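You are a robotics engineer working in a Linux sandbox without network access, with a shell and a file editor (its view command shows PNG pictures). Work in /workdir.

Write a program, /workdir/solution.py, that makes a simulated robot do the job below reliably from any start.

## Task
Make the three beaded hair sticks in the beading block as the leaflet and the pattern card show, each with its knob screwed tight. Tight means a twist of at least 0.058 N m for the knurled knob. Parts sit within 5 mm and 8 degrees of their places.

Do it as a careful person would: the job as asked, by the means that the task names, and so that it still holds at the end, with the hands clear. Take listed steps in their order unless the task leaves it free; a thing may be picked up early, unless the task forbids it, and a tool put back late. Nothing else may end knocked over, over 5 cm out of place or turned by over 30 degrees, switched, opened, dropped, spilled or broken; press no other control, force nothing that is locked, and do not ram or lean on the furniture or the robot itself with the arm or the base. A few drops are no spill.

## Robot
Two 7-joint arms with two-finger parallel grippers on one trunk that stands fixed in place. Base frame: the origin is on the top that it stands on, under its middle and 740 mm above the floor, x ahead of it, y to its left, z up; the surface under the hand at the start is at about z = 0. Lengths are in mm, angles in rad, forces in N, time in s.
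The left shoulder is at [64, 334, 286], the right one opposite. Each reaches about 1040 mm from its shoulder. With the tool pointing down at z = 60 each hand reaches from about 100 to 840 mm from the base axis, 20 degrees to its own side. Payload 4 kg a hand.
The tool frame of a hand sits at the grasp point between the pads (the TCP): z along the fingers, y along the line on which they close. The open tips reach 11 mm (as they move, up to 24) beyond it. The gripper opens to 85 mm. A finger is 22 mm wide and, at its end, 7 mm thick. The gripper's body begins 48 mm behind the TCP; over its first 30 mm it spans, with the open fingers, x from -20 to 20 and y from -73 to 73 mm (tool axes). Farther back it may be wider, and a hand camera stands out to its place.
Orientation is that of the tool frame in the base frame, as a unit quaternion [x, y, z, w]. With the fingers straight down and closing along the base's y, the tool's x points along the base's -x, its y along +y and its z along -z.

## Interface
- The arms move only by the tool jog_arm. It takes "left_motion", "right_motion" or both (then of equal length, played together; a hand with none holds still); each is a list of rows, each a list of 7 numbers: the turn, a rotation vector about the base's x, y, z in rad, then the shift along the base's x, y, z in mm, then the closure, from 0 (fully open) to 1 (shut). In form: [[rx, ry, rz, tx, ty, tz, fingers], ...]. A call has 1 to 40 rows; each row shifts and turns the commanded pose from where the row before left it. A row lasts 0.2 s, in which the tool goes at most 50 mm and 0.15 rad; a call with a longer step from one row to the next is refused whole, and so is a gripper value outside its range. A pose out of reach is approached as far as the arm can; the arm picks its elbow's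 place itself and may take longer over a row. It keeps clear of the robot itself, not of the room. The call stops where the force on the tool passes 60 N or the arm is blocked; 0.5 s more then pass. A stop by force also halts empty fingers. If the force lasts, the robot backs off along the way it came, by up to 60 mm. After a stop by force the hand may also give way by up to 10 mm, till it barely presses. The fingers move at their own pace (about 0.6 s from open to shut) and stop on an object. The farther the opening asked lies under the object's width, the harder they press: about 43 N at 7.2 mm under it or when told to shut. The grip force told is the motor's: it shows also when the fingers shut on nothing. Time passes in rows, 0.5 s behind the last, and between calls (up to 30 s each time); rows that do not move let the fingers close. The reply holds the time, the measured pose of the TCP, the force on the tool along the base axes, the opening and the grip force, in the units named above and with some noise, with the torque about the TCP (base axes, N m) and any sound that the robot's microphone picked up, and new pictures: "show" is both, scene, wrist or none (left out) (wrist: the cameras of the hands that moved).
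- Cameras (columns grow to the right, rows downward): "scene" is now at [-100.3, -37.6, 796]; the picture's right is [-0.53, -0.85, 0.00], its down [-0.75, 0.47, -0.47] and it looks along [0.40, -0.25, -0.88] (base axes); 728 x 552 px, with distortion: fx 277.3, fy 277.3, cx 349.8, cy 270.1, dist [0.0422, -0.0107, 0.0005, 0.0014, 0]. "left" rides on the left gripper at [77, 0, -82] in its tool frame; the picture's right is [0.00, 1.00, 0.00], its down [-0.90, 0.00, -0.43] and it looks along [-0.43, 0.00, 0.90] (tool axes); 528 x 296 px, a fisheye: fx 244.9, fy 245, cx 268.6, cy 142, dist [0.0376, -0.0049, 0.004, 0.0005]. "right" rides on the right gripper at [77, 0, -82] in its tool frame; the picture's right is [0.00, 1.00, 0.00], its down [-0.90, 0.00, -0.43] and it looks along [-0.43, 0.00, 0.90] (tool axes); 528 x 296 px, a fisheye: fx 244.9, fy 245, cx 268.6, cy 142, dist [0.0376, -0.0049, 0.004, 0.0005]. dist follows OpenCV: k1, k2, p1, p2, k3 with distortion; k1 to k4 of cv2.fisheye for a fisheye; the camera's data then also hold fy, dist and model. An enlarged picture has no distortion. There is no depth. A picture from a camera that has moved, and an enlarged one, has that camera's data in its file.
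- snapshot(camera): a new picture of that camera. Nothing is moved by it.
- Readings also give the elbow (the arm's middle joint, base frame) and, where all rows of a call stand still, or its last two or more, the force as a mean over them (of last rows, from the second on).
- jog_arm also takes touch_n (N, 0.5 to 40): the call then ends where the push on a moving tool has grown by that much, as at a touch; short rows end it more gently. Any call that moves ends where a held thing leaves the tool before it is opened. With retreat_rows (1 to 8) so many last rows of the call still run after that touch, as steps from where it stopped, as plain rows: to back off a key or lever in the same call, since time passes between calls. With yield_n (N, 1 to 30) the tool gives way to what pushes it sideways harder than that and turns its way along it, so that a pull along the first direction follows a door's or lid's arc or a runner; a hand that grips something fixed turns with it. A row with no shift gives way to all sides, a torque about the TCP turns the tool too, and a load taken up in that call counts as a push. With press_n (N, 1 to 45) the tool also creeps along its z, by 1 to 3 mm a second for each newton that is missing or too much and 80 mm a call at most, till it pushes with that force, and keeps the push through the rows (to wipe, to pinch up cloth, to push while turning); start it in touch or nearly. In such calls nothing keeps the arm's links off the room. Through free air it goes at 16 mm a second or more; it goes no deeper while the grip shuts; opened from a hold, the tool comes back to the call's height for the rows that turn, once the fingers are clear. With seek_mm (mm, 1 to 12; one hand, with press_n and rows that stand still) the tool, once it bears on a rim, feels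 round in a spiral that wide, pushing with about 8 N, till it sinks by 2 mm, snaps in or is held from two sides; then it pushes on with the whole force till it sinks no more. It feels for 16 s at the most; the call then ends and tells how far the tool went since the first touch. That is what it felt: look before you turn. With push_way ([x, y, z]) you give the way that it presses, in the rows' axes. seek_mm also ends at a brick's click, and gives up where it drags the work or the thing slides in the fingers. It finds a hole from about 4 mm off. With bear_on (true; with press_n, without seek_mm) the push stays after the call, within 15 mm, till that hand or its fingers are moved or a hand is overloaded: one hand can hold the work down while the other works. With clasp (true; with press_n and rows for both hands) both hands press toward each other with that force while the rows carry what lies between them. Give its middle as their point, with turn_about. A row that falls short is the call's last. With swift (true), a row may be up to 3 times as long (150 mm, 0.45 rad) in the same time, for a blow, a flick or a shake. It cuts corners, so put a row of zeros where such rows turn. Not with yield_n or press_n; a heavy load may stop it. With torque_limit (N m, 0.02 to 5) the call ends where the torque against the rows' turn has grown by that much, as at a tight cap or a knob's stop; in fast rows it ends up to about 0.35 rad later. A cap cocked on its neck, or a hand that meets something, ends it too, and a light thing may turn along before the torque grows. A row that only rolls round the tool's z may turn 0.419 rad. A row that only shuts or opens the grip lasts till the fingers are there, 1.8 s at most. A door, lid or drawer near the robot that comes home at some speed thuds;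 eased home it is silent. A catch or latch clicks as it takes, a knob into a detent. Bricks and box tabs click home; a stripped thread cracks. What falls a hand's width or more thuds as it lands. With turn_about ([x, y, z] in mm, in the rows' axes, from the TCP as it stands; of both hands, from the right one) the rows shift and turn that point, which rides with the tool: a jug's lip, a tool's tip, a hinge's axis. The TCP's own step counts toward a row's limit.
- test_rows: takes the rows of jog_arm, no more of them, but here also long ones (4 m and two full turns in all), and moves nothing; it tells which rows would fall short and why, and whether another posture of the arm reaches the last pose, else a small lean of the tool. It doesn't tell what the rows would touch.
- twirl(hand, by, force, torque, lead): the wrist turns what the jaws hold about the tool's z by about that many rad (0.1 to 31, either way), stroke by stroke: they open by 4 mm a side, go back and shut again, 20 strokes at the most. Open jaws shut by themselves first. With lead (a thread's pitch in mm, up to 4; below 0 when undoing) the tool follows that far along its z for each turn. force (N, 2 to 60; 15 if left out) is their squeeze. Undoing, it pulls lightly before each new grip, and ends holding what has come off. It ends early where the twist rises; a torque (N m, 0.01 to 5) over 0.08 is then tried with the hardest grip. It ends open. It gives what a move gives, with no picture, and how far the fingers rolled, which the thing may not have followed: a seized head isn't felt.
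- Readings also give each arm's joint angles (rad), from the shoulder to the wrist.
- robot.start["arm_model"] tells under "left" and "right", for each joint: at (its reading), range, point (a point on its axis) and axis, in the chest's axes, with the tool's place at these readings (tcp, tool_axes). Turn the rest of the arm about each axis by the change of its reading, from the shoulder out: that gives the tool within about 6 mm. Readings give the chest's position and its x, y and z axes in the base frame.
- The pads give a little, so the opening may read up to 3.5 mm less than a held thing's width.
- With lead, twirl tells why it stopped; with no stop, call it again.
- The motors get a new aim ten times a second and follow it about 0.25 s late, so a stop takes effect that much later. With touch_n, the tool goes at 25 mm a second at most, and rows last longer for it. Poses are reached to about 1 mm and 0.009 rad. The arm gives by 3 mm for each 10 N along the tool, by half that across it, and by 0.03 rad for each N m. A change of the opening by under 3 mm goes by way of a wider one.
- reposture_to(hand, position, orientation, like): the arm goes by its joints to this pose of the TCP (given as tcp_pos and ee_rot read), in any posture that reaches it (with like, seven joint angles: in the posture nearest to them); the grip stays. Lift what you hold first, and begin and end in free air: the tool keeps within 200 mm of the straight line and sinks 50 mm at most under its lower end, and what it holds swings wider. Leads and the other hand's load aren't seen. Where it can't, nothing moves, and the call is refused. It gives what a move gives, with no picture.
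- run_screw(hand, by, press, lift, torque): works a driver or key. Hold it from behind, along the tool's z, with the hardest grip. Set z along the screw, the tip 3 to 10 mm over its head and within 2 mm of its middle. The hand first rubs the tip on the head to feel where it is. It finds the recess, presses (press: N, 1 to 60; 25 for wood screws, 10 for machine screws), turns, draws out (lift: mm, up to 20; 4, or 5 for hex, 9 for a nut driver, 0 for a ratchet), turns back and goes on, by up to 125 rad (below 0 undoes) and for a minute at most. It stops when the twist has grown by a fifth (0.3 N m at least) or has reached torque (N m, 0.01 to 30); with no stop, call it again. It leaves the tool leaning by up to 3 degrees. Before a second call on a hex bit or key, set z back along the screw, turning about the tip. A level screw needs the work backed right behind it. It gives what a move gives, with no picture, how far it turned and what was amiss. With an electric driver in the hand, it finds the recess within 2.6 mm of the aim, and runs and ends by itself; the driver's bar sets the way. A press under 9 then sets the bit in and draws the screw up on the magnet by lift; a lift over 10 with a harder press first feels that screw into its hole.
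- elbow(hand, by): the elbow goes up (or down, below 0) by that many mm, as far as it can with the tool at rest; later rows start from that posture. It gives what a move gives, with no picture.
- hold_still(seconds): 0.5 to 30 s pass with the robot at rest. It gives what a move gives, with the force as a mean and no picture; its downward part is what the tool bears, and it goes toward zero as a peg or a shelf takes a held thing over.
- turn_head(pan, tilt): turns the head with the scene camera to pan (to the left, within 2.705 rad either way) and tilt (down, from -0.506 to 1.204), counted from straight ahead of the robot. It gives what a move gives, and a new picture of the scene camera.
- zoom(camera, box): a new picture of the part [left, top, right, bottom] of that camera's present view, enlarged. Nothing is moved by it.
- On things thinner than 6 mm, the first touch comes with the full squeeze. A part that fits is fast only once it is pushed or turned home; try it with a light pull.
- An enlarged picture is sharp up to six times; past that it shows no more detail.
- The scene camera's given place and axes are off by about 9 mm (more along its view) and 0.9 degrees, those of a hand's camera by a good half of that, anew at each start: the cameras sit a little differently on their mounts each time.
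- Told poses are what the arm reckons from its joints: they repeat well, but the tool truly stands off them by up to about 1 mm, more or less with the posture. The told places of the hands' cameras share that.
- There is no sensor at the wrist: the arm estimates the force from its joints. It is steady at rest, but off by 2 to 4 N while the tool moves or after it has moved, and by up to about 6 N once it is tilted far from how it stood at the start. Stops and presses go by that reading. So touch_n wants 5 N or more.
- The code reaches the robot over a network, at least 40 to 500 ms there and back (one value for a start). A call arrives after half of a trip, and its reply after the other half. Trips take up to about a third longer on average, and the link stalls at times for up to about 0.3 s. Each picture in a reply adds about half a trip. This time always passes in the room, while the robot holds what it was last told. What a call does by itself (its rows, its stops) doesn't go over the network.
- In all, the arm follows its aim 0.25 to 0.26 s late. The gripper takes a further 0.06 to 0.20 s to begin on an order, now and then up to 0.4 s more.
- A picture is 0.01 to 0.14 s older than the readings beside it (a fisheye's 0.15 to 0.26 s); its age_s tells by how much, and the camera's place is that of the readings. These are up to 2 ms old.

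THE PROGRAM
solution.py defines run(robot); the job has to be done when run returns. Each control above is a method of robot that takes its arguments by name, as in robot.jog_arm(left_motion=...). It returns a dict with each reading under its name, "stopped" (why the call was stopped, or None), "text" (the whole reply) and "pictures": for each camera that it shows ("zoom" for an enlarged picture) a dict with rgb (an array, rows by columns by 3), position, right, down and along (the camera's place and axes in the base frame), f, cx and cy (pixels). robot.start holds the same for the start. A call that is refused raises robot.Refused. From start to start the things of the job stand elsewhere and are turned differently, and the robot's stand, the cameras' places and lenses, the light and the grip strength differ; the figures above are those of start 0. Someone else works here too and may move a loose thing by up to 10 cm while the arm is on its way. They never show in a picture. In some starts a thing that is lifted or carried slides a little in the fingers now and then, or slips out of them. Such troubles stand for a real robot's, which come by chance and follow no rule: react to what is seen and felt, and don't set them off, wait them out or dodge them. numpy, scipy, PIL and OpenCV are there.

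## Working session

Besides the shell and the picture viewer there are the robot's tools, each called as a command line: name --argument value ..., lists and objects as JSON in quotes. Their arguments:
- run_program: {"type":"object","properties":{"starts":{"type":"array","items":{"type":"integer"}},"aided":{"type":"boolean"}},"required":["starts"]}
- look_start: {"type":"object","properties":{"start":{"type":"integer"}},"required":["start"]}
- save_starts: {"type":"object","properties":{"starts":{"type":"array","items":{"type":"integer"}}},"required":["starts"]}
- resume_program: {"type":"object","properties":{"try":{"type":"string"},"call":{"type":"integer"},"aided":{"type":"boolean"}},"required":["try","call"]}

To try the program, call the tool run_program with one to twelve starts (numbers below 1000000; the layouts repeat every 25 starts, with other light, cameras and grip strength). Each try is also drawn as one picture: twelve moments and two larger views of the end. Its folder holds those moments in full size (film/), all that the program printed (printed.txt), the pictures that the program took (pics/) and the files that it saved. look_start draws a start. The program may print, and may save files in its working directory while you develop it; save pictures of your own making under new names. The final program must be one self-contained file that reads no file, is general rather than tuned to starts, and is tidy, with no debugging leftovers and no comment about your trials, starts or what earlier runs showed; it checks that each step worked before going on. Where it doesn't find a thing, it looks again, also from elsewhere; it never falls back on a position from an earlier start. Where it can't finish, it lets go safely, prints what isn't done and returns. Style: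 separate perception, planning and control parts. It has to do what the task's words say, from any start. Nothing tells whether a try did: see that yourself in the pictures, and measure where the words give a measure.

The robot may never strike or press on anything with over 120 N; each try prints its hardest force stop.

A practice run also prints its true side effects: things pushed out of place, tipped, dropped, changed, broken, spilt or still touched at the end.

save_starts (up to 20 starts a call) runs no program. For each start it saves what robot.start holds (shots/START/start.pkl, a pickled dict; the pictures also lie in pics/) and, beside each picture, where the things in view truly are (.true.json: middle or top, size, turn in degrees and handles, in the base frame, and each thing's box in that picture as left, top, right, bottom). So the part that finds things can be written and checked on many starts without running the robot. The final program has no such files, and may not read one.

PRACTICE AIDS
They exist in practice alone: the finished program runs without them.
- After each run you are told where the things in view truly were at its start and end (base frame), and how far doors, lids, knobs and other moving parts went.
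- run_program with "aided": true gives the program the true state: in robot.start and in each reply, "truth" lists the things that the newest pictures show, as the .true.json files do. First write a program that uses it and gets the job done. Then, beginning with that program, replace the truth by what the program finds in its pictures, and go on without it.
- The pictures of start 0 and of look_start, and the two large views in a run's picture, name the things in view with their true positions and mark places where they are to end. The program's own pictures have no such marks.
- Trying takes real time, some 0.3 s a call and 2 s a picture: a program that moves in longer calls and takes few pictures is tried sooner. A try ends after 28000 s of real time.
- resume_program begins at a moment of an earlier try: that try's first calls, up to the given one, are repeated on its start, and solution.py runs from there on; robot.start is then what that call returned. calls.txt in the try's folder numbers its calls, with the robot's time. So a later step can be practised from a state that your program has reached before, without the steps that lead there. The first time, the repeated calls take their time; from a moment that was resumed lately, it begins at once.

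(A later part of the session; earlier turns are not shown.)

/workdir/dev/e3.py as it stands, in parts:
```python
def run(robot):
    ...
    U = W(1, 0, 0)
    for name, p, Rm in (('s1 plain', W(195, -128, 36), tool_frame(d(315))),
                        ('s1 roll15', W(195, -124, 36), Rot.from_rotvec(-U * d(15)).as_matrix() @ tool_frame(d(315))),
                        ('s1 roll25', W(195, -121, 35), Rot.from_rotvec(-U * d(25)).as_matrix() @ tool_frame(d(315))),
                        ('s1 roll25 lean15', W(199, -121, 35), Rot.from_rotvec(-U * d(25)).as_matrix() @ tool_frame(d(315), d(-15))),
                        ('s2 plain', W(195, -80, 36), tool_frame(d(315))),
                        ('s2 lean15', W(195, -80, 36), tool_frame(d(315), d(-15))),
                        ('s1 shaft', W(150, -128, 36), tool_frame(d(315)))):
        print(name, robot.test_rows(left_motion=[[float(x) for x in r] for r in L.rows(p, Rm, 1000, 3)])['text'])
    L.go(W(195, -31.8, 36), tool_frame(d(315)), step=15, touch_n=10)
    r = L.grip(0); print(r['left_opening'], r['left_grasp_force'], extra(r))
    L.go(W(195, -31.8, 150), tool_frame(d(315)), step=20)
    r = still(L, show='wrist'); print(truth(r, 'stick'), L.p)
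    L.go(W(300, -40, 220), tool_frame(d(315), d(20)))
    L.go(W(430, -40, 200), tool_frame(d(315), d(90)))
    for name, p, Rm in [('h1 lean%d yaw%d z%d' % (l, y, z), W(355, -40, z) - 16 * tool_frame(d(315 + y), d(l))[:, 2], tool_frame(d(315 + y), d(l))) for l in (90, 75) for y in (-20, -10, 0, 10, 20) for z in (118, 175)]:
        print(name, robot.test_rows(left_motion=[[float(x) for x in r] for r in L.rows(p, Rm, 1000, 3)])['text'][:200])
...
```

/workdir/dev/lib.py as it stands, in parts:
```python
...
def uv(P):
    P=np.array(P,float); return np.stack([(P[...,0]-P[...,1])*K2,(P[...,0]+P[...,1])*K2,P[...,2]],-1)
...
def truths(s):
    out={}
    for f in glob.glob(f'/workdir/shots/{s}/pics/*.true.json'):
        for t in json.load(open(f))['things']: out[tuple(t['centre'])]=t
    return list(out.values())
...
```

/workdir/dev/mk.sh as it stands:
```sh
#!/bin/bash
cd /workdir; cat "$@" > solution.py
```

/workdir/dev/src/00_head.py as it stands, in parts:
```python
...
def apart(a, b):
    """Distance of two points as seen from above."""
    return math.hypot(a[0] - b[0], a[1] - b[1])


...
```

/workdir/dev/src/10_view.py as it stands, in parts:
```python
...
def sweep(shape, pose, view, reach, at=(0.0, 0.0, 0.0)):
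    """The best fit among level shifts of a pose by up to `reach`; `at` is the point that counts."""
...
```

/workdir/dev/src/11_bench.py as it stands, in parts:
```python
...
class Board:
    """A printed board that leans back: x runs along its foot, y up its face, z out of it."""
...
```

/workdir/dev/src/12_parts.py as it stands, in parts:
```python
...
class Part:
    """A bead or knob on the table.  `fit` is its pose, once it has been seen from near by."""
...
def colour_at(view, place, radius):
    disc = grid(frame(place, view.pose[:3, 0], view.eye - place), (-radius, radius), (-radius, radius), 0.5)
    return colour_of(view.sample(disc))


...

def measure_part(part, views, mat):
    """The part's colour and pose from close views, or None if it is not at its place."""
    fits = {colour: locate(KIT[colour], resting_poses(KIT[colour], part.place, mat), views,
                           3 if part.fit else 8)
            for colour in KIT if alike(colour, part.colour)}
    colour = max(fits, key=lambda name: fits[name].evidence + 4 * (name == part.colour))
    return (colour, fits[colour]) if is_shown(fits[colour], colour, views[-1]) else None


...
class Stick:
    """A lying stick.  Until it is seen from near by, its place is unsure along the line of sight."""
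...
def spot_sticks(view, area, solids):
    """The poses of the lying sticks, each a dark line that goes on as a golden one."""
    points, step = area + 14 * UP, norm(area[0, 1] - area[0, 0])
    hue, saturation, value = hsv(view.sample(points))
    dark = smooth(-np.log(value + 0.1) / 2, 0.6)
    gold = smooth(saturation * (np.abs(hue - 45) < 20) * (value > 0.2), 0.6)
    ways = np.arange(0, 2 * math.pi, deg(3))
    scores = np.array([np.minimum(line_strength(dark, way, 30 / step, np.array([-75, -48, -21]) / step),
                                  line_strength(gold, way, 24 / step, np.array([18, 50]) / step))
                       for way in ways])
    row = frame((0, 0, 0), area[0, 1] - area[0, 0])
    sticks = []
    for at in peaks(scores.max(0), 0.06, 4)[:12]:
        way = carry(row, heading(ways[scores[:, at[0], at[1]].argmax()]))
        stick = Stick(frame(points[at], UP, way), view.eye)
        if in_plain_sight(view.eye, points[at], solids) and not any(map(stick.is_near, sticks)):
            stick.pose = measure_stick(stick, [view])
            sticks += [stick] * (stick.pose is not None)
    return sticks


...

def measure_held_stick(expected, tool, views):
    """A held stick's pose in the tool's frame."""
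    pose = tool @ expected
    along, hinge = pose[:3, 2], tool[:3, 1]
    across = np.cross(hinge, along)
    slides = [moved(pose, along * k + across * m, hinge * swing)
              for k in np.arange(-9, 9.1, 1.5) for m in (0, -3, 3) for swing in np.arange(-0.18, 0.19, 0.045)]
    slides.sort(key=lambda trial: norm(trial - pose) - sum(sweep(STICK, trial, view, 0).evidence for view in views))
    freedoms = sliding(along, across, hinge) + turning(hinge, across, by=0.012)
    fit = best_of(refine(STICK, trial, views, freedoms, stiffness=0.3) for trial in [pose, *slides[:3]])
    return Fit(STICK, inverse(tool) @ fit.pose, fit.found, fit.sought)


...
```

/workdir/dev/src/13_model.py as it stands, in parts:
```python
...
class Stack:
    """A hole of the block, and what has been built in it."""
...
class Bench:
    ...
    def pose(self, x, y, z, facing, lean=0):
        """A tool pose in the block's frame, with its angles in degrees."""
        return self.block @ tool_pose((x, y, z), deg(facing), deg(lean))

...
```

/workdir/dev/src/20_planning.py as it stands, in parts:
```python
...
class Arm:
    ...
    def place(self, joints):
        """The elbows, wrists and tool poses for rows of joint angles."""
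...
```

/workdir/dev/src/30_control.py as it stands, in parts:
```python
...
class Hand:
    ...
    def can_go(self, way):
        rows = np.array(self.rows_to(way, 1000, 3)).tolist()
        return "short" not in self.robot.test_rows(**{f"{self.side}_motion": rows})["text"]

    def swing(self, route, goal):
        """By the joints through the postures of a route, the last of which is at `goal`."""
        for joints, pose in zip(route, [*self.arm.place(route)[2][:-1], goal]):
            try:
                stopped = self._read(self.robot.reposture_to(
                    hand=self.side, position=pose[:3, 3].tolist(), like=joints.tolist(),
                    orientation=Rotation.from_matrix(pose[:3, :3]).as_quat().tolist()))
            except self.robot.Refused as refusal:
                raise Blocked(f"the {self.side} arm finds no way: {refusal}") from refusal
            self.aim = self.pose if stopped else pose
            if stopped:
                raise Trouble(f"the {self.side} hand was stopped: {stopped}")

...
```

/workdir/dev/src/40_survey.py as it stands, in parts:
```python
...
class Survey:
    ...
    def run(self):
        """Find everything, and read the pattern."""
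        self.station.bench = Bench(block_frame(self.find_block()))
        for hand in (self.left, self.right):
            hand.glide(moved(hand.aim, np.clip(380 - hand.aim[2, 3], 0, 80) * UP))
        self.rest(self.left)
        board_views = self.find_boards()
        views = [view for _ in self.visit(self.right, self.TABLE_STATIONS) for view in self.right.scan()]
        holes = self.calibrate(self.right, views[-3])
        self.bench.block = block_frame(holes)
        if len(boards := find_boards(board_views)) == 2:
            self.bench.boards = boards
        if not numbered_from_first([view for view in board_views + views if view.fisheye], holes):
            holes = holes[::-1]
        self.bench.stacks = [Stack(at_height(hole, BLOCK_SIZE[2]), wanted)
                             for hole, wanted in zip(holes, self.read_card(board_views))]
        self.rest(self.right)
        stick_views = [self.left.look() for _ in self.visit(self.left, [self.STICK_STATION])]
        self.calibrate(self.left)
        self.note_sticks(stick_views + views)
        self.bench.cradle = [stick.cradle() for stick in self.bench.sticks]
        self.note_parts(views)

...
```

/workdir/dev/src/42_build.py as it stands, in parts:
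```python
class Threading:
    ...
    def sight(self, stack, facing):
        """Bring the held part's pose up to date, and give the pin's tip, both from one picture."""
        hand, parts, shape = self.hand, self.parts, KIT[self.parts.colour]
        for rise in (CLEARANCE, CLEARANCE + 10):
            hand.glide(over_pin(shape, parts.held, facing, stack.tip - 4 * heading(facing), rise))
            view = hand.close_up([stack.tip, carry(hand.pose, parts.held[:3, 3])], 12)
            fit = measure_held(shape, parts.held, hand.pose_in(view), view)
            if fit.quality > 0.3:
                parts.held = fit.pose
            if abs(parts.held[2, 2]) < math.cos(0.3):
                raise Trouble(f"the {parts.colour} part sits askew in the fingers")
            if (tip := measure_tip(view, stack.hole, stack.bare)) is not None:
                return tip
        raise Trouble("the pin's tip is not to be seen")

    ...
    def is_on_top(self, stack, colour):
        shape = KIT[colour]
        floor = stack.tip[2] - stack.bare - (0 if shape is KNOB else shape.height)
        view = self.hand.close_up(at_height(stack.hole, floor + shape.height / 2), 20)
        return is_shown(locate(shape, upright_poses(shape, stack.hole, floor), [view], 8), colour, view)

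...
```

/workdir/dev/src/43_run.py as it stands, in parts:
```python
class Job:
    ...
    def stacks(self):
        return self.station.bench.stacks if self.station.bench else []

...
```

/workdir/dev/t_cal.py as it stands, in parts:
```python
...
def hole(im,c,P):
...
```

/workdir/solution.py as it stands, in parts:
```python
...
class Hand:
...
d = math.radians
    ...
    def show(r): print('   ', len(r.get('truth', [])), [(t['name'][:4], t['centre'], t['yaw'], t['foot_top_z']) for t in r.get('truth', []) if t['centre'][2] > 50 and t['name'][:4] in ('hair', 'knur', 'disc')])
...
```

```bash
cd /workdir; cat > dev/w_log.py <<'EOF'


# ---------------- DEV WRAPPER ----------------
import pickle, traceback, sys, builtins
np.set_printoptions(precision=1, suppress=True, linewidth=200)
_LOG = []
def log(*a):
    with open("log.txt", "a") as f:
        builtins.print(*a, file=f)
def print(*a):
    builtins.print(*a); log("PRINT", *a)
def _uv(P):
    P = np.array(P, float); return np.round([(P[0] - P[1]) * .5 ** .5, (P[0] + P[1]) * .5 ** .5, P[2]], 1)
class Proxy:
    def __init__(self, robot):
        self._r, self.start, self.Refused, self.n, self.cpu, self.truth, self.t = robot, robot.start, robot.Refused, 0, time.process_time(), None, 0
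    def __getattr__(self, name):
        f = getattr(self._r, name)
        def call(**k):
            think = time.process_time() - self.cpu
            fr = sys._getframe(1); chain = []
            while fr and len(chain) < 9:
                if fr.f_code.co_name not in ("call", "<genexpr>", "<listcomp>", "<module>"): chain.append(fr.f_code.co_name)
                fr = fr.f_back
            chain = "<".join(chain[:chain.index("build")] if "build" in chain else chain)
            side = k.get("hand") or k.get("camera") or ("left" if "left_motion" in k else "right")
            brief = {a: (len(b) if a.endswith("motion") else b) for a, b in k.items() if a not in ("position", "orientation", "like", "hand", "camera")}
            try:
                r = f(**k)
            except self.Refused as e:
                log("   REFUSED", name, side, chain, _uv(k["position"]) if "position" in k else "", np.round(k.get("like", []), 2).tolist(), e); self.cpu = time.process_time(); raise
            self.n += 1; self.t = r.get("t", self.t)
            if r.get("truth"): self.truth = r["truth"]
            s = f"{self.n:4d} t={self.t:6.1f} cpu={think:4.1f} {name[:5]} {side[0]} {list(brief.values())}"
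            if f"{side}_tcp_pos" in r and name != "test_rows":
                s += f" {_uv(r[side + '_tcp_pos'])} o={r[side + '_opening']} F={np.array(r[side + '_ft_force'])}"
                if name == "reposture_to": s += f" q={np.round(r[side + '_joint angles'], 2).tolist()} dq={np.abs(np.array(r[side + '_joint angles']) - k['like']).max():.2f}"
            if name == "test_rows" and "short" in r["text"]: s += " " + r["text"][:200]
            if r.get("stopped"): s += " STOP " + r["stopped"][:60]
            for line in r["text"].split("\n"):
                if "sound" in line.lower() or "rolled" in line: s += " | " + line[:100]
            log(s, chain); self.cpu = time.process_time()
            return r
        return call
def state_of(job):
    st = job.station; b = st.bench
    def part(p): return (p.colour, p.place.tolist(), p.votes)
    return dict(block=b.block.tolist(), stacks=[(s.hole.tolist(), s.wanted, s.standing, s.beads, s.capped, s.tight) for s in b.stacks],
                boards=[(x.pose.tolist(), float(x.width), float(x.length)) for x in b.boards],
                mat=b.mat and (b.mat.box.pose.tolist(), b.mat.box.half.tolist(), [p.tolist() for p in b.mat.pegs]),
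                parts=[part(p) for p in b.parts], sticks=[(s.pose.tolist(), s.seen_from.tolist()) for s in b.sticks],
                cradle=[(c.pose.tolist(), c.half.tolist(), c.pad) for c in b.cradle],
                seats=[st.left.seat.tolist(), st.right.seat.tolist()], joints=[st.left.joints.tolist(), st.right.joints.tolist()],
                openings=[st.left.opening, st.right.opening], call=st.robot.n)
def bench_of(d):
    A = np.array
    return Bench(A(d["block"]), [Stack(A(s[0]), tuple(s[1]), *s[2:]) for s in d["stacks"]], [Board(A(p), w, l) for p, w, l in d["boards"]],
                 d["mat"] and Mat(Box(A(d["mat"][0]), d["mat"][1]), [A(p) for p in d["mat"][2]]), [Part(c, A(p), v) for c, p, v in d["parts"]],
                 [Stick(A(p), A(e)) for p, e in d["sticks"]], [Box(A(p), h, pad) for p, h, pad in d["cradle"]])
def save_state(job):
    import json
    if job.station.bench is not None:
        with open("states.jsonl", "a") as f: f.write(json.dumps(state_of(job)) + "\n")
def traced(name, show):
    f = globals()[name]
    def g(*a, **k):
        r = f(*a, **k)
        try: log("      *", name, show(r, *a, **k))
        except Exception as e: log("      *", name, "??", e)
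        return r
    globals()[name] = g
def _fit(f): return f"q={f.quality:.2f} at={_uv(f.place)} axis={np.round(f.pose[:3, 2], 2).tolist()}"
def _held(f): return f"q={f.quality:.2f} at={f.place} axis={np.round(f.pose[:3, 2], 3).tolist()}"
traced("measure_part", lambda r, p, *a: (p.colour, _uv(p.place), r and (r[0], _fit(r[1]))))
traced("measure_held", lambda r, s, e, *a: (e[:3, 3], _held(r)))
traced("measure_held_stick", lambda r, e, *a: (e[:3, 3], np.round(e[:3, 2], 3).tolist(), _held(r)))
traced("measure_tip", lambda r, v, h, b: None if r is None else (_uv(r), _uv(r - h)))
traced("measure_stick", lambda r, s, *a: (_uv(s.pose[:3, 3]), None if r is None else (_uv(r[:3, 3]), np.round(r[:3, 2], 3).tolist())))
traced("is_shown", lambda r, f, c, v, radius=6.: (r, c, round(float(sweep(f.shape, f.pose, v, 1).quality), 2), colour_at(v, f.place, radius), _uv(f.place)))
traced("calibrate", lambda r, v, h: (len(v), None if r is None else [_uv(x).tolist() for x in r], v and v[0].seat[:3, 3]))
_persist = persist
def persist(station, step, tries):
    log("==== STEP", getattr(step, "func", step).__name__, [_uv(a.hole) for a in getattr(step, "args", [])], "t", station.robot.t)
    r = _persist(station, step, tries)
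    save_state(JOB)
    return r
_Job = Job
def Job(robot):
    global JOB
    JOB = _Job(robot); return JOB
_run = run
def guarded(f, robot):
    try: f(Proxy(robot))
    except Exception:
        log(traceback.format_exc()); builtins.print(traceback.format_exc()[-700:])
def run(robot): guarded(_run, robot)
EOF
cat > dev/w_survey.py <<'EOF'
def _go(robot):
    job = Job(robot); persist(job.station, job.survey.run, 1)
    b = job.station.bench
    print(len(b.parts), len(b.sticks), len(b.boards), b.mat and len(b.mat.pegs), robot.t, b.stacks[0].wanted)
def run(robot): guarded(_go, robot)
EOF
dev/mk.sh dev/src/*.py dev/w_log.py dev/w_survey.py; python -c "
import solution"
```

```text
(no output)
```

run_program --starts '[0,1,2,3]'

```text
start 0: the program ran to its end; ended at 88 s after 53 calls; force stops 0; side effects: none; picture: runs/021_start0/film.png
truly, at the start (base frame, mm): hair stick middle [29.0, -210.0, 20.0], turned 45.0 degrees; cube bead middle [311.0, -245.0, 7.0], turned -130.0 degrees; disc bead middle [169.0, -393.0, 5.0], turned -77.0 degrees; barrel bead middle [288.0, -425.0, 7.0], turned -44.0 degrees; hexagon bead middle [364.0, -455.0, 8.0], turned -155.0 degrees; hair stick middle [63.0, -176.0, 20.0], turned 45.0 degrees; barrel bead middle [195.0, -552.0, 7.0], turned 27.0 degrees; hexagon bead middle [535.0, -750.0, 6.0], turned -71.0 degrees; cube bead middle [501.0, -459.0, 7.0], turned -56.0 degrees; disc bead middle [129.0, -284.0, 5.0], turned 165.0 degrees; hair stick middle [97.0, -142.0, 20.0], turned 45.0 degrees; disc bead middle [402.0, -446.0, 13.0], turned 44.0 degrees; cube bead middle [547.0, -474.0, 7.0], turned 110.0 degrees; hexagon bead middle [198.0, -482.0, 6.0], turned 57.0 degrees; barrel bead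 middle [630.0, -677.0, 7.0], turned -158.0 degrees; knurled knob middle [170.0, -514.0, 8.0], turned -144.0 degrees
truly, at the end (base frame, mm): hair stick middle [29.0, -210.0, 20.0], turned 45.0 degrees; cube bead middle [311.0, -245.0, 7.0], turned -130.0 degrees; disc bead middle [169.0, -393.0, 5.0], turned -77.0 degrees; barrel bead middle [288.0, -425.0, 7.0], turned -44.0 degrees; hexagon bead middle [364.0, -455.0, 8.0], turned -155.0 degrees; hair stick middle [63.0, -176.0, 20.0], turned 45.0 degrees; barrel bead middle [195.0, -552.0, 7.0], turned 27.0 degrees; hexagon bead middle [535.0, -750.0, 6.0], turned -71.0 degrees; cube bead middle [501.0, -459.0, 7.0], turned -56.0 degrees; disc bead middle [129.0, -284.0, 5.0], turned 165.0 degrees; hair stick middle [97.0, -142.0, 20.0], turned 45.0 degrees; disc bead middle [402.0, -446.0, 13.0], turned 44.0 degrees; cube bead middle [547.0, -474.0, 7.0], turned 110.0 degrees; hexagon bead middle [198.0, -482.0, 6.0], turned 57.0 degrees; barrel bead middle [630.0, -677.0, 7.0], turned -158.0 degrees; knurled knob middle [170.0, -514.0, 8.0], turned -144.0 degrees
21 5 2 15 88.0 ('teal', 'white', 'pink', 'yellow')

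start 1: the program ran to its end; ended at 104 s after 53 calls; force stops 0; side effects: none; picture: runs/021_start1/film.png
truly, at the start (base frame, mm): hair stick middle [29.0, -210.0, 20.0], turned 45.0 degrees; cube bead middle [366.0, -676.0, 7.0], turned -113.0 degrees; disc bead middle [487.0, -438.0, 5.0], turned -91.0 degrees; barrel bead middle [405.0, -338.0, 7.0], turned 66.0 degrees; hexagon bead middle [553.0, -670.0, 6.0], turned -13.0 degrees; hair stick middle [63.0, -176.0, 20.0], turned 45.0 degrees; barrel bead middle [341.0, -465.0, 7.0], turned 161.0 degrees; hexagon bead middle [455.0, -408.0, 6.0], turned 97.0 degrees; cube bead middle [452.0, -519.0, 15.0], turned -36.0 degrees; disc bead middle [605.0, -551.0, 5.0], turned 34.0 degrees; hair stick middle [97.0, -142.0, 20.0], turned 45.0 degrees; disc bead middle [183.0, -391.0, 5.0], turned 108.0 degrees; cube bead middle [278.0, -204.0, 7.0], turned 17.0 degrees; hexagon bead middle [299.0, -478.0, 6.0], turned 64.0 degrees; barrel bead middle [626.0, -665.0, 7.0], turned 147.0 degrees; knurled knob middle [284.0, -634.0, 8.0], turned -39.0 degrees
truly, at the end (base frame, mm): hair stick middle [29.0, -210.0, 20.0], turned 45.0 degrees; cube bead middle [366.0, -676.0, 7.0], turned -113.0 degrees; disc bead middle [487.0, -438.0, 5.0], turned -91.0 degrees; barrel bead middle [405.0, -338.0, 7.0], turned 66.0 degrees; hexagon bead middle [553.0, -670.0, 6.0], turned -13.0 degrees; hair stick middle [63.0, -176.0, 20.0], turned 45.0 degrees; barrel bead middle [341.0, -465.0, 7.0], turned 161.0 degrees; hexagon bead middle [455.0, -408.0, 6.0], turned 97.0 degrees; cube bead middle [452.0, -519.0, 15.0], turned -36.0 degrees; disc bead middle [605.0, -551.0, 5.0], turned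 34.0 degrees; hair stick middle [97.0, -142.0, 20.0], turned 45.0 degrees; disc bead middle [183.0, -391.0, 5.0], turned 108.0 degrees; cube bead middle [278.0, -204.0, 7.0], turned 17.0 degrees; hexagon bead middle [299.0, -478.0, 6.0], turned 64.0 degrees; barrel bead middle [626.0, -665.0, 7.0], turned 147.0 degrees; knurled knob middle [284.0, -634.0, 8.0], turned -39.0 degrees
21 5 2 15 103.3 ('teal', 'white', 'pink', 'yellow')

start 2: the program ran to its end; ended at 92 s after 55 calls; force stops 0; side effects: none; picture: runs/021_start2/film.png
truly, at the start (base frame, mm): hair stick middle [29.0, -210.0, 20.0], turned 45.0 degrees; cube bead middle [494.0, -632.0, 15.0], turned 119.0 degrees; disc bead middle [559.0, -714.0, 5.0], turned -175.0 degrees; barrel bead middle [568.0, -457.0, 7.0], turned -116.0 degrees; hexagon bead middle [186.0, -333.0, 6.0], turned -53.0 degrees; hair stick middle [63.0, -176.0, 20.0], turned 45.0 degrees; barrel bead middle [301.0, -477.0, 7.0], turned 26.0 degrees; hexagon bead middle [330.0, -618.0, 6.0], turned -89.0 degrees; cube bead middle [268.0, -231.0, 7.0], turned -130.0 degrees; disc bead middle [235.0, -472.0, 5.0], turned -54.0 degrees; hair stick middle [97.0, -142.0, 20.0], turned 45.0 degrees; disc bead middle [461.0, -388.0, 5.0], turned 84.0 degrees; cube bead middle [283.0, -428.0, 7.0], turned 7.0 degrees; hexagon bead middle [164.0, -446.0, 6.0], turned 116.0 degrees; barrel bead middle [575.0, -503.0, 7.0], turned 179.0 degrees; knurled knob middle [472.0, -261.0, 8.0], turned 131.0 degrees
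truly, at the end (base frame, mm): hair stick middle [29.0, -210.0, 20.0], turned 45.0 degrees; cube bead middle [494.0, -632.0, 15.0], turned 119.0 degrees; disc bead middle [559.0, -714.0, 5.0], turned -175.0 degrees; barrel bead middle [568.0, -457.0, 7.0], turned -116.0 degrees; hexagon bead middle [186.0, -333.0, 6.0], turned -53.0 degrees; hair stick middle [63.0, -176.0, 20.0], turned 45.0 degrees; barrel bead middle [301.0, -477.0, 7.0], turned 26.0 degrees; hexagon bead middle [330.0, -618.0, 6.0], turned -89.0 degrees; cube bead middle [268.0, -231.0, 7.0], turned -130.0 degrees; disc bead middle [235.0, -472.0, 5.0], turned -54.0 degrees; hair stick middle [97.0, -142.0, 20.0], turned 45.0 degrees; disc bead middle [461.0, -388.0, 5.0], turned 84.0 degrees; cube bead middle [283.0, -428.0, 7.0], turned 7.0 degrees; hexagon bead middle [164.0, -446.0, 6.0], turned 116.0 degrees; barrel bead middle [575.0, -503.0, 7.0], turned 179.0 degrees; knurled knob middle [472.0, -261.0, 8.0], turned 131.0 degrees
28 5 2 15 90.9 ('teal', 'white', 'pink', 'yellow')

start 3: the program ran to its end; ended at 103 s after 53 calls; force stops 0; side effects: none; picture: runs/021_start3/film.png
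truly, at the start (base frame, mm): hair stick middle [29.0, -210.0, 20.0], turned 45.0 degrees; cube bead middle [605.0, -658.0, 7.0], turned 55.0 degrees; disc bead middle [462.0, -403.0, 5.0], turned 170.0 degrees; barrel bead middle [259.0, -616.0, 7.0], turned -149.0 degrees; hexagon bead middle [332.0, -680.0, 6.0], turned 58.0 degrees; hair stick middle [63.0, -176.0, 20.0], turned 45.0 degrees; barrel bead middle [245.0, -432.0, 7.0], turned -170.0 degrees; hexagon bead middle [281.0, -492.0, 6.0], turned 139.0 degrees; cube bead middle [391.0, -703.0, 7.0], turned 157.0 degrees; disc bead middle [134.0, -265.0, 5.0], turned -159.0 degrees; hair stick middle [97.0, -142.0, 20.0], turned 45.0 degrees; disc bead middle [587.0, -759.0, 5.0], turned -120.0 degrees; cube bead middle [404.0, -337.0, 7.0], turned -38.0 degrees; hexagon bead middle [540.0, -467.0, 6.0], turned -169.0 degrees; barrel bead middle [387.0, -553.0, 15.0], turned 55.0 degrees; knurled knob middle [210.0, -350.0, 8.0], turned -162.0 degrees
truly, at the end (base frame, mm): hair stick middle [29.0, -210.0, 20.0], turned 45.0 degrees; cube bead middle [605.0, -658.0, 7.0], turned 55.0 degrees; disc bead middle [462.0, -403.0, 5.0], turned 170.0 degrees; barrel bead middle [259.0, -616.0, 7.0], turned -149.0 degrees; hexagon bead middle [332.0, -680.0, 6.0], turned 58.0 degrees; hair stick middle [63.0, -176.0, 20.0], turned 45.0 degrees; barrel bead middle [245.0, -432.0, 7.0], turned -170.0 degrees; hexagon bead middle [281.0, -492.0, 6.0], turned 139.0 degrees; cube bead middle [391.0, -703.0, 7.0], turned 157.0 degrees; disc bead middle [134.0, -265.0, 5.0], turned -159.0 degrees; hair stick middle [97.0, -142.0, 20.0], turned 45.0 degrees; disc bead middle [587.0, -759.0, 5.0], turned -120.0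 degrees; cube bead middle [404.0, -337.0, 7.0], turned -38.0 degrees; hexagon bead middle [540.0, -467.0, 6.0], turned -169.0 degrees; barrel bead middle [387.0, -553.0, 15.0], turned 55.0 degrees; knurled knob middle [210.0, -350.0, 8.0], turned -162.0 degrees
32 5 2 15 102.4 ('teal', 'white', 'pink', 'yellow')
```

```bash
cd /workdir; cut -c1-260 runs/021_start3/log.txt
```

```text
==== STEP run [] t 0
   1 t=   1.1 cpu= 0.2 jog_a l [1] [342.2 306.5 380.1] o=85.3 F=[-0.7  1.4 -0.4] jog<glide<run<persist<persist<_go<guarded<run<_run_code
   2 t=   2.0 cpu= 0.0 jog_a r [1] [599.8 -82.1 380.8] o=85.3 F=[-0.3  0.5  0. ] jog<glide<run<persist<persist<_go<guarded<run<_run_code
   3 t=  10.4 cpu= 0.0 repos l [] [ 46.5 238.8 429.8] o=85.3 F=[ 0.2  1.5 -0.4] q=[0.9, -0.18, -0.03, 1.62, -0.01, 1.69, -0.12] dq=0.05 swing<_enter<reach<go_to<rest<run<persist<persist<_go
   4 t=  11.8 cpu= 0.0 jog_a l [1] [ 46.6 238.8 429.8] o=60.5 F=[-0.1  1.7 -0.3] jog<open_to<_enter<reach<go_to<rest<run<persist<persist
   5 t=  16.5 cpu= 0.0 repos r [] [ 431.5 -146.7  339.7] o=85.3 F=[-0.8 -1.   1.8] q=[-0.76, -0.38, 0.24, 2.09, -0.26, 1.48, -1.35] dq=0.01 swing<_enter<reach<go_to<visit<find_boards<run<persist<persist
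   6 t=  16.5 cpu= 0.0 snaps r [] _picture<look<find_boards<run<persist<persist<_go<guarded<run
   7 t=  16.5 cpu= 0.0 test_ r [1] can_go<_enter<reach<go_to<visit<find_boards<run<persist<persist
   8 t=  19.9 cpu= 0.0 jog_a r [4] [ 610.2 -149.5  340.4] o=85.3 F=[-0.8  0.9  0.6] jog<glide<_enter<reach<go_to<visit<find_boards<run<persist
   9 t=  19.9 cpu= 0.0 snaps r [] _picture<look<find_boards<run<persist<persist<_go<guarded<run
  10 t=  23.2 cpu= 0.0 repos r [] [ 790.8 -152.8  339.7] o=85.3 F=[-0.6  0.4 -0.5] q=[-0.9, 0.51, 0.04, 1.14, -0.36, 1.55, -1.42] dq=0.04 swing<_enter<reach<go_to<visit<find_boards<run<persist<persist
  11 t=  23.2 cpu= 0.0 snaps r [] _picture<look<find_boards<run<persist<persist<_go<guarded<run
  12 t=  28.6 cpu= 0.6 repos r [] [ 440.7 -207.7  330.1] o=85.3 F=[-0.7  0.6  1.3] q=[-0.88, -0.36, 0.01, 2.06, 0.0, 1.44, -1.48] dq=0.01 swing<_enter<reach<go_to<visit<run<persist<persist<_go
  13 t=  28.6 cpu= 0.0 snaps r [] _picture<look<scan<run<persist<persist<_go<guarded<run
  14 t=  28.6 cpu= 0.0 zoom r [[85, 0, 274, 189]] _picture<enlarge<scan<run<persist<persist<_go<guarded<run
  15 t=  28.6 cpu= 0.0 zoom r [[253, 0, 442, 189]] _picture<enlarge<scan<run<persist<persist<_go<guarded<run
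  16 t=  33.7 cpu= 0.0 repos r [] [ 789.9 -212.2  329.8] o=85.3 F=[-0.2  0.4  1. ] q=[-0.81, 0.49, 0.04, 1.13, -0.02, 1.52, -1.53] dq=0.04 swing<_enter<reach<go_to<visit<run<persist<persist<_go
  17 t=  33.7 cpu= 0.0 snaps r [] _picture<look<scan<run<persist<persist<_go<guarded<run
  18 t=  33.7 cpu= 0.0 zoom r [[85, 0, 274, 189]] _picture<enlarge<scan<run<persist<persist<_go<guarded<run
  19 t=  33.7 cpu= 0.0 zoom r [[253, 0, 442, 189]] _picture<enlarge<scan<run<persist<persist<_go<guarded<run
  20 t=  44.5 cpu= 0.0 repos r [] [792.5 -41.9 330.3] o=85.3 F=[ 0.  -0.9  0.9] q=[-0.52, 0.56, -0.04, 1.02, 0.02, 1.56, 1.26] dq=0.04 swing<_enter<reach<go_to<visit<run<persist<persist<_go
  21 t=  44.5 cpu= 0.0 snaps r [] _picture<look<scan<run<persist<persist<_go<guarded<run
  22 t=  44.5 cpu= 0.0 zoom r [[85, 0, 274, 189]] _picture<enlarge<scan<run<persist<persist<_go<guarded<run
  23 t=  44.5 cpu= 0.0 zoom r [[253, 0, 442, 189]] _picture<enlarge<scan<run<persist<persist<_go<guarded<run
  24 t=  49.6 cpu= 0.0 repos r [] [442.6 -37.1 330. ] o=85.3 F=[0.  0.1 0.7] q=[-0.04, -0.2, 0.0, 1.96, 0.0, 1.38, 0.81] dq=0.01 swing<_enter<reach<go_to<visit<run<persist<persist<_go
  25 t=  49.6 cpu= 0.0 snaps r [] _picture<look<scan<run<persist<persist<_go<guarded<run
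  26 t=  49.6 cpu= 0.0 zoom r [[85, 0, 274, 189]] _picture<enlarge<scan<run<persist<persist<_go<guarded<run
  27 t=  49.6 cpu= 0.0 zoom r [[253, 0, 442, 189]] _picture<enlarge<scan<run<persist<persist<_go<guarded<run
  28 t=  49.6 cpu= 0.0 test_ r [1] can_go<_enter<reach<go_to<visit<calibrate<run<persist<persist
  29 t=  53.0 cpu= 0.0 jog_a r [3] [438.7 -42.9 199.9] o=85.3 F=[-1.   0.2  1.6] jog<glide<_enter<reach<go_to<visit<calibrate<run<persist
  30 t=  53.0 cpu= 0.0 snaps r [] _picture<look<calibrate<run<persist<persist<_go<guarded<run
  31 t=  53.0 cpu= 0.0 test_ r [1] can_go<_enter<reach<go_to<visit<calibrate<run<persist<persist
  32 t=  55.4 cpu= 0.0 jog_a r [2] [429.1 -43.5 130.7] o=85.3 F=[-0.6  0.7  2.8] jog<glide<_enter<reach<go_to<visit<calibrate<run<persist
  33 t=  55.4 cpu= 0.0 snaps r [] _picture<look<calibrate<run<persist<persist<_go<guarded<run
  34 t=  61.5 cpu= 0.0 repos r [] [449.2 -43.1 149.8] o=85.3 F=[ 0.3 -0.1  0.4] q=[-0.05, 0.08, 0.04, 2.4, -0.01, 0.67, -0.67] dq=0.04 swing<_enter<reach<go_to<visit<calibrate<run<persist<persist
  35 t=  61.5 cpu= 0.0 snaps r [] _picture<look<calibrate<run<persist<persist<_go<guarded<run
  36 t=  66.5 cpu= 0.0 repos r [] [439.3 -53.2 129.7] o=85.3 F=[-0.4 -1.3 -0.4] q=[0.83, 0.15, 1.05, 2.49, -0.23, 0.59, -1.78] dq=0.06 swing<_enter<reach<go_to<visit<calibrate<run<persist<persist
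  37 t=  66.5 cpu= 0.0 snaps r [] _picture<look<calibrate<run<persist<persist<_go<guarded<run
  38 t=  71.0 cpu= 0.0 repos r [] [449.3 -72.7 199.9] o=85.3 F=[ 1.1 -0.8  0.5] q=[-0.15, -0.09, 0.04, 2.33, 0.0, 0.9, -1.98] dq=0.04 swing<_enter<reach<go_to<visit<calibrate<run<persist<persist
  39 t=  71.0 cpu= 0.0 snaps r [] _picture<look<calibrate<run<persist<persist<_go<guarded<run
      * calibrate (5, [[354.9, -39.5, 50.1], [429.5, -39.5, 50.0], [504.0, -39.7, 50.0]], array([-1.2, -4. , -6.5]))
  40 t=  76.7 cpu= 0.8 repos r [] [ 549.6 -189.7  240.1] o=85.3 F=[-1.1  1.1  0.9] q=[-1.33, 0.16, -0.03, 2.08, -0.48, 1.22, -0.82] dq=0.03 swing<_enter<reach<go_to<rest<run<persist<persist<_go
  41 t=  78.2 cpu= 0.0 jog_a r [1] [ 549.5 -190.   240. ] o=59.9 F=[-1.1  1.1  0.7] jog<open_to<_enter<reach<go_to<rest<run<persist<persist
  42 t=  81.4 cpu= 0.0 repos l [] [299.8 -30.1 329.8] o=60.5 F=[ 1.2  1.5 -0.7] q=[1.33, 0.69, -0.02, 0.8, 0.02, 1.66, -0.56] dq=0.02 swing<_enter<reach<go_to<visit<run<persist<persist<_go
  43 t=  82.8 cpu= 0.0 jog_a l [1] [299.7 -29.8 329.9] o=85.3 F=[ 1.2  1.3 -0.6] jog<open_to<_enter<reach<go_to<visit<run<persist<persist
  44 t=  82.8 cpu= 0.0 snaps l [] _picture<look<run<persist<persist<_go<guarded<run<_run_code
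  45 t=  82.8 cpu= 0.0 test_ l [1] can_go<_enter<reach<go_to<visit<calibrate<run<persist<persist
  46 t=  86.2 cpu= 0.0 jog_a l [7] [370.2 -29.6 190. ] o=85.3 F=[ 0.7 -0.3  0.1] jog<glide<_enter<reach<go_to<visit<calibrate<run<persist
  47 t=  86.2 cpu= 0.0 snaps l [] _picture<look<calibrate<run<persist<persist<_go<guarded<run
  48 t=  91.3 cpu= 0.0 repos l [] [369.1 -29.3 169.8] o=85.3 F=[-1.2 -0.3 -0.2] q=[1.38, 0.7, 0.0, 1.36, 0.26, 0.81, -0.74] dq=0.01 swing<_enter<reach<go_to<visit<calibrate<run<persist<persist
  49 t=  91.3 cpu= 0.0 snaps l [] _picture<look<calibrate<run<persist<persist<_go<guarded<run
  50 t=  97.0 cpu= 0.0 repos l [] [389.3 -39.  129.3] o=85.3 F=[ 2.4 -1.2  1. ] q=[1.33, 0.77, -0.27, 1.72, 1.63, 0.65, -2.07] dq=0.02 swing<_enter<reach<go_to<visit<calibrate<run<persist<persist
  51 t=  97.0 cpu= 0.0 snaps l [] _picture<look<calibrate<run<persist<persist<_go<guarded<run
  52 t= 102.4 cpu= 0.0 repos l [] [399.2 -29.4 150.1] o=85.3 F=[ 1.5  1.2 -0.4] q=[1.27, 1.0, -0.22, 0.79, 0.37, 1.38, -1.64] dq=0.01 swing<_enter<reach<go_to<visit<calibrate<run<persist<persist
  53 t= 102.4 cpu= 0.0 snaps l [] _picture<look<calibrate<run<persist<persist<_go<guarded<run
      * calibrate (4, [[354.0, -40.7, 50.0], [429.5, -40.8, 49.9], [505.0, -40.9, 50.0]], array([-1.6,  0.7, 10.4]))
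      * is_shown (True, 'brass', 0.48, 'brass', array([ 184.9, -132.1,    6.1]))
      * measure_stick (array([ 179.4, -129.3,   14. ]), (array([ 184.9, -132.1,    6.1]), [0.704, -0.71, -0.012]))
      * is_shown (True, 'brass', 0.52, 'brass', array([181.9, -32.1,  -0.8]))
      * measure_stick (array([179.5, -31.3,  14. ]), (array([181.9, -32.1,  -0.8]), [0.701, -0.701, -0.132]))
      * is_shown (True, 'brass', 0.33, 'brass', array([114., -38.,  20.]))
      * measure_stick (array([111.4, -61.2,  14. ]), (array([114., -38.,  20.]), [0.704, 0.71, 0.005]))
      * is_shown (True, 'brass', 0.45, 'brass', array([183.7, -82.9,   2.5]))
      * measure_stick (array([181.4, -79.3,  14. ]), (array([183.7, -82.9,   2.5]), [0.697, -0.714, -0.069]))
      * is_shown (True, 'brass', 0.26, 'brass', array([185.2, -42.9,  20.3]))
      * measure_stick (array([181.4, -65.3,  14. ]), (array([185.2, -42.9,  20.3]), [0.708, 0.706, -0.006]))
PRINT 32 5 2 15 102.4 ('teal', 'white', 'pink', 'yellow')
```

```bash
cd /workdir; cat >> dev/lib.py <<'EOF'
_w=open('/workdir/dev/w_log.py').read(); exec(_w[_w.index('def bench_of'):_w.index('def save_state')])
def states(run): return [json.loads(l) for l in open(f'/workdir/runs/{run}/states.jsonl')]
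EOF
cat > dev/t_sv.py <<'EOF'
exec(open('/workdir/dev/lib.py').read())
for run in sys.argv[1:]:
    s=int(run.split('start')[1]); d=states(run)[0]; b=bench_of(d); T=truths(s%25) if s%25<20 else []
    print('==',run,'holes',[uv(x.hole).round(1).tolist()[:2] for x in b.stacks],'sticks',[(uv(x.pose[:3,3]).round().tolist(),uv(x.pose[:3,2]).round(2).tolist()) for x in b.sticks])
    print('  boards',[(uv(x.pose[:3,3]).round().tolist(),round(x.width),round(x.length)) for x in b.boards], 'mat',uv(b.mat.box.pose[:3,3]).round(),b.mat.box.half.round())
    T=[t for t in T if t['name'].split()[-1] in('bead','knob')]
    out=[]
    for p in b.parts:
        t=min(T,key=lambda t:apart(t['centre'],p.place)); e=apart(t['centre'],p.place)
        out.append(f"{p.colour}{p.votes}"+(f":{t['name'][:3]}{e:.0f}" if e<12 else f"@{uv(p.place)[:2].round().astype(int).tolist()}"))
    print('  ',' '.join(out)); print('   missed',[(t['name'],uv(t['centre']).round().tolist()) for t in T if min(apart(t['centre'],p.place) for p in b.parts)>12])
EOF
python dev/t_sv.py 021_start{0,1,2,3}
```

```text
== 021_start0 holes [[355.5, -40.4], [430.7, -40.3], [505.9, -40.1]] sticks [([117.0, -72.0, 20.0], [0.02, 1.0, 0.02]), ([187.0, -31.0, 6.0], [1.0, -0.01, -0.01]), ([187.0, -81.0, 6.0], [1.0, -0.01, -0.01]), ([187.0, -130.0, 6.0], [1.0, -0.01, -0.02]), ([188.0, -42.0, 20.0], [0.0, 1.0, -0.0])]
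  boards [([1.0, 106.0, -0.0], 461, 326), ([573.0, 100.0, 0.0], 279, 326)] mat [718. -91.   4.] [ 75. 125.   4.]
   brass8@[576, -225] brass8@[717, -216] yellow8:hex1 green8:hex1 teal8:cub1 blue8:cub1 purple8:bar2 pink8:bar1 teal7:cub1 pink7:bar1 white7:dis2 white7:dis1 brass6:knu2 yellow6:hex1 red6:dis2 white4@[244, -80] white4@[244, -31] white2@[818, -41] white2@[567, -40] white2@[789, -13] white2@[244, -135]
   missed []
== 021_start1 holes [[355.2, -40.3], [429.9, -40.0], [504.5, -39.7]] sticks [([113.0, -40.0, 20.0], [0.0, 1.0, -0.01]), ([184.0, -132.0, 6.0], [1.0, -0.02, -0.07]), ([179.0, -32.0, -8.0], [0.99, -0.01, -0.11]), ([184.0, -82.0, 6.0], [1.0, -0.01, -0.05]), ([188.0, -42.0, 20.0], [0.03, 1.0, -0.03])]
  boards [([546.0, 70.0, 0.0], 304, 317), ([69.0, 109.0, 0.0], 479, 317)] mat [717. -90.   4.] [ 72. 121.   4.]
   red8:dis2 teal8:cub1 teal8:cub1 purple8:bar1 pink8:bar1 white8:dis1 brass7@[888, -121] yellow7:hex1 green7:hex1 pink7:bar2 brass6:knu2 yellow6:hex1 brass6@[716, 33] white6:dis1 blue5:cub2 white4@[244, -31] white3@[592, -93] white3@[244, -85] white2@[815, -40] white2@[807, -13] white2@[244, -135]
   missed []
== 021_start2 holes [[355.7, -42.2], [429.4, -41.2], [503.4, -40.6]] sticks [([187.0, -132.0, 5.0], [1.0, 0.0, -0.06]), ([184.0, -32.0, 4.0], [1.0, 0.02, -0.03]), ([185.0, -82.0, 5.0], [1.0, 0.01, -0.03]), ([107.0, -90.0, 7.0], [0.08, -0.99, 0.08]), ([39.0, -340.0, 7.0], [0.75, 0.62, -0.23])]
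  boards [([535.0, 143.0, 0.0], 287, 318), ([56.0, 76.0, 0.0], 467, 318)] mat [717. -91.   4.] [ 70. 123.   4.]
   brass9@[452, -96] teal9:cub2 yellow8:hex1 brass8@[574, -204] red8:dis1 green8:hex2 blue8:cub2 purple8:bar2 yellow7:hex2 pink7:bar4 white7:dis6 pink6:bar3 teal5:cub4 white5:dis2 white4@[243, -83] white4@[242, -34] white2@[757, 119] white2@[269, -243] white2@[604, -169] white2@[633, -14] white2@[845, -33] white2@[797, -13] white2@[794, 105] white2@[737, 115] white2@[661, 124] white2@[246, -135] white2@[593, -120] brass1@[742, -318]
   missed [('knurled knob', [518.0, 149.0, 8.0])]
== 021_start3 holes [[354.9, -39.5], [429.5, -39.5], [504.0, -39.7]] sticks [([185.0, -132.0, 6.0], [1.0, -0.0, -0.01]), ([182.0, -32.0, -1.0], [0.99, 0.0, -0.13]), ([114.0, -38.0, 20.0], [-0.0, 1.0, 0.0]), ([184.0, -83.0, 3.0], [1.0, -0.01, -0.07]), ([185.0, -43.0, 20.0], [0.0, 1.0, -0.01])]
  boards [([553.0, 119.0, 0.0], 276, 314), ([52.0, 119.0, 0.0], 453, 314)] mat [717. -91.   4.] [ 74. 123.   4.]
   brass9@[776, -130] teal9:cub1 yellow8:hex2 brass8:knu1 brass8@[757, 19] purple8:bar2 pink8:bar2 pink8:bar1 yellow7:hex1 teal7:cub1 blue7:cub1 green6:hex1 white5:dis2 red4:dis2 white4@[244, -78] white4@[244, -28] white4:dis1 white3@[772, -166] white3@[592, -119] white2@[792, -166] white2@[603, -166] white2@[639, -166] white2@[623, 33] white2@[844, -71] white2@[845, -32] white2@[812, -166] white2@[814, -41] white2@[800, -13] white2@[646, 107] white2@[243, -131] white2@[592, -56] white2@[592, -156]
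   missed []
```

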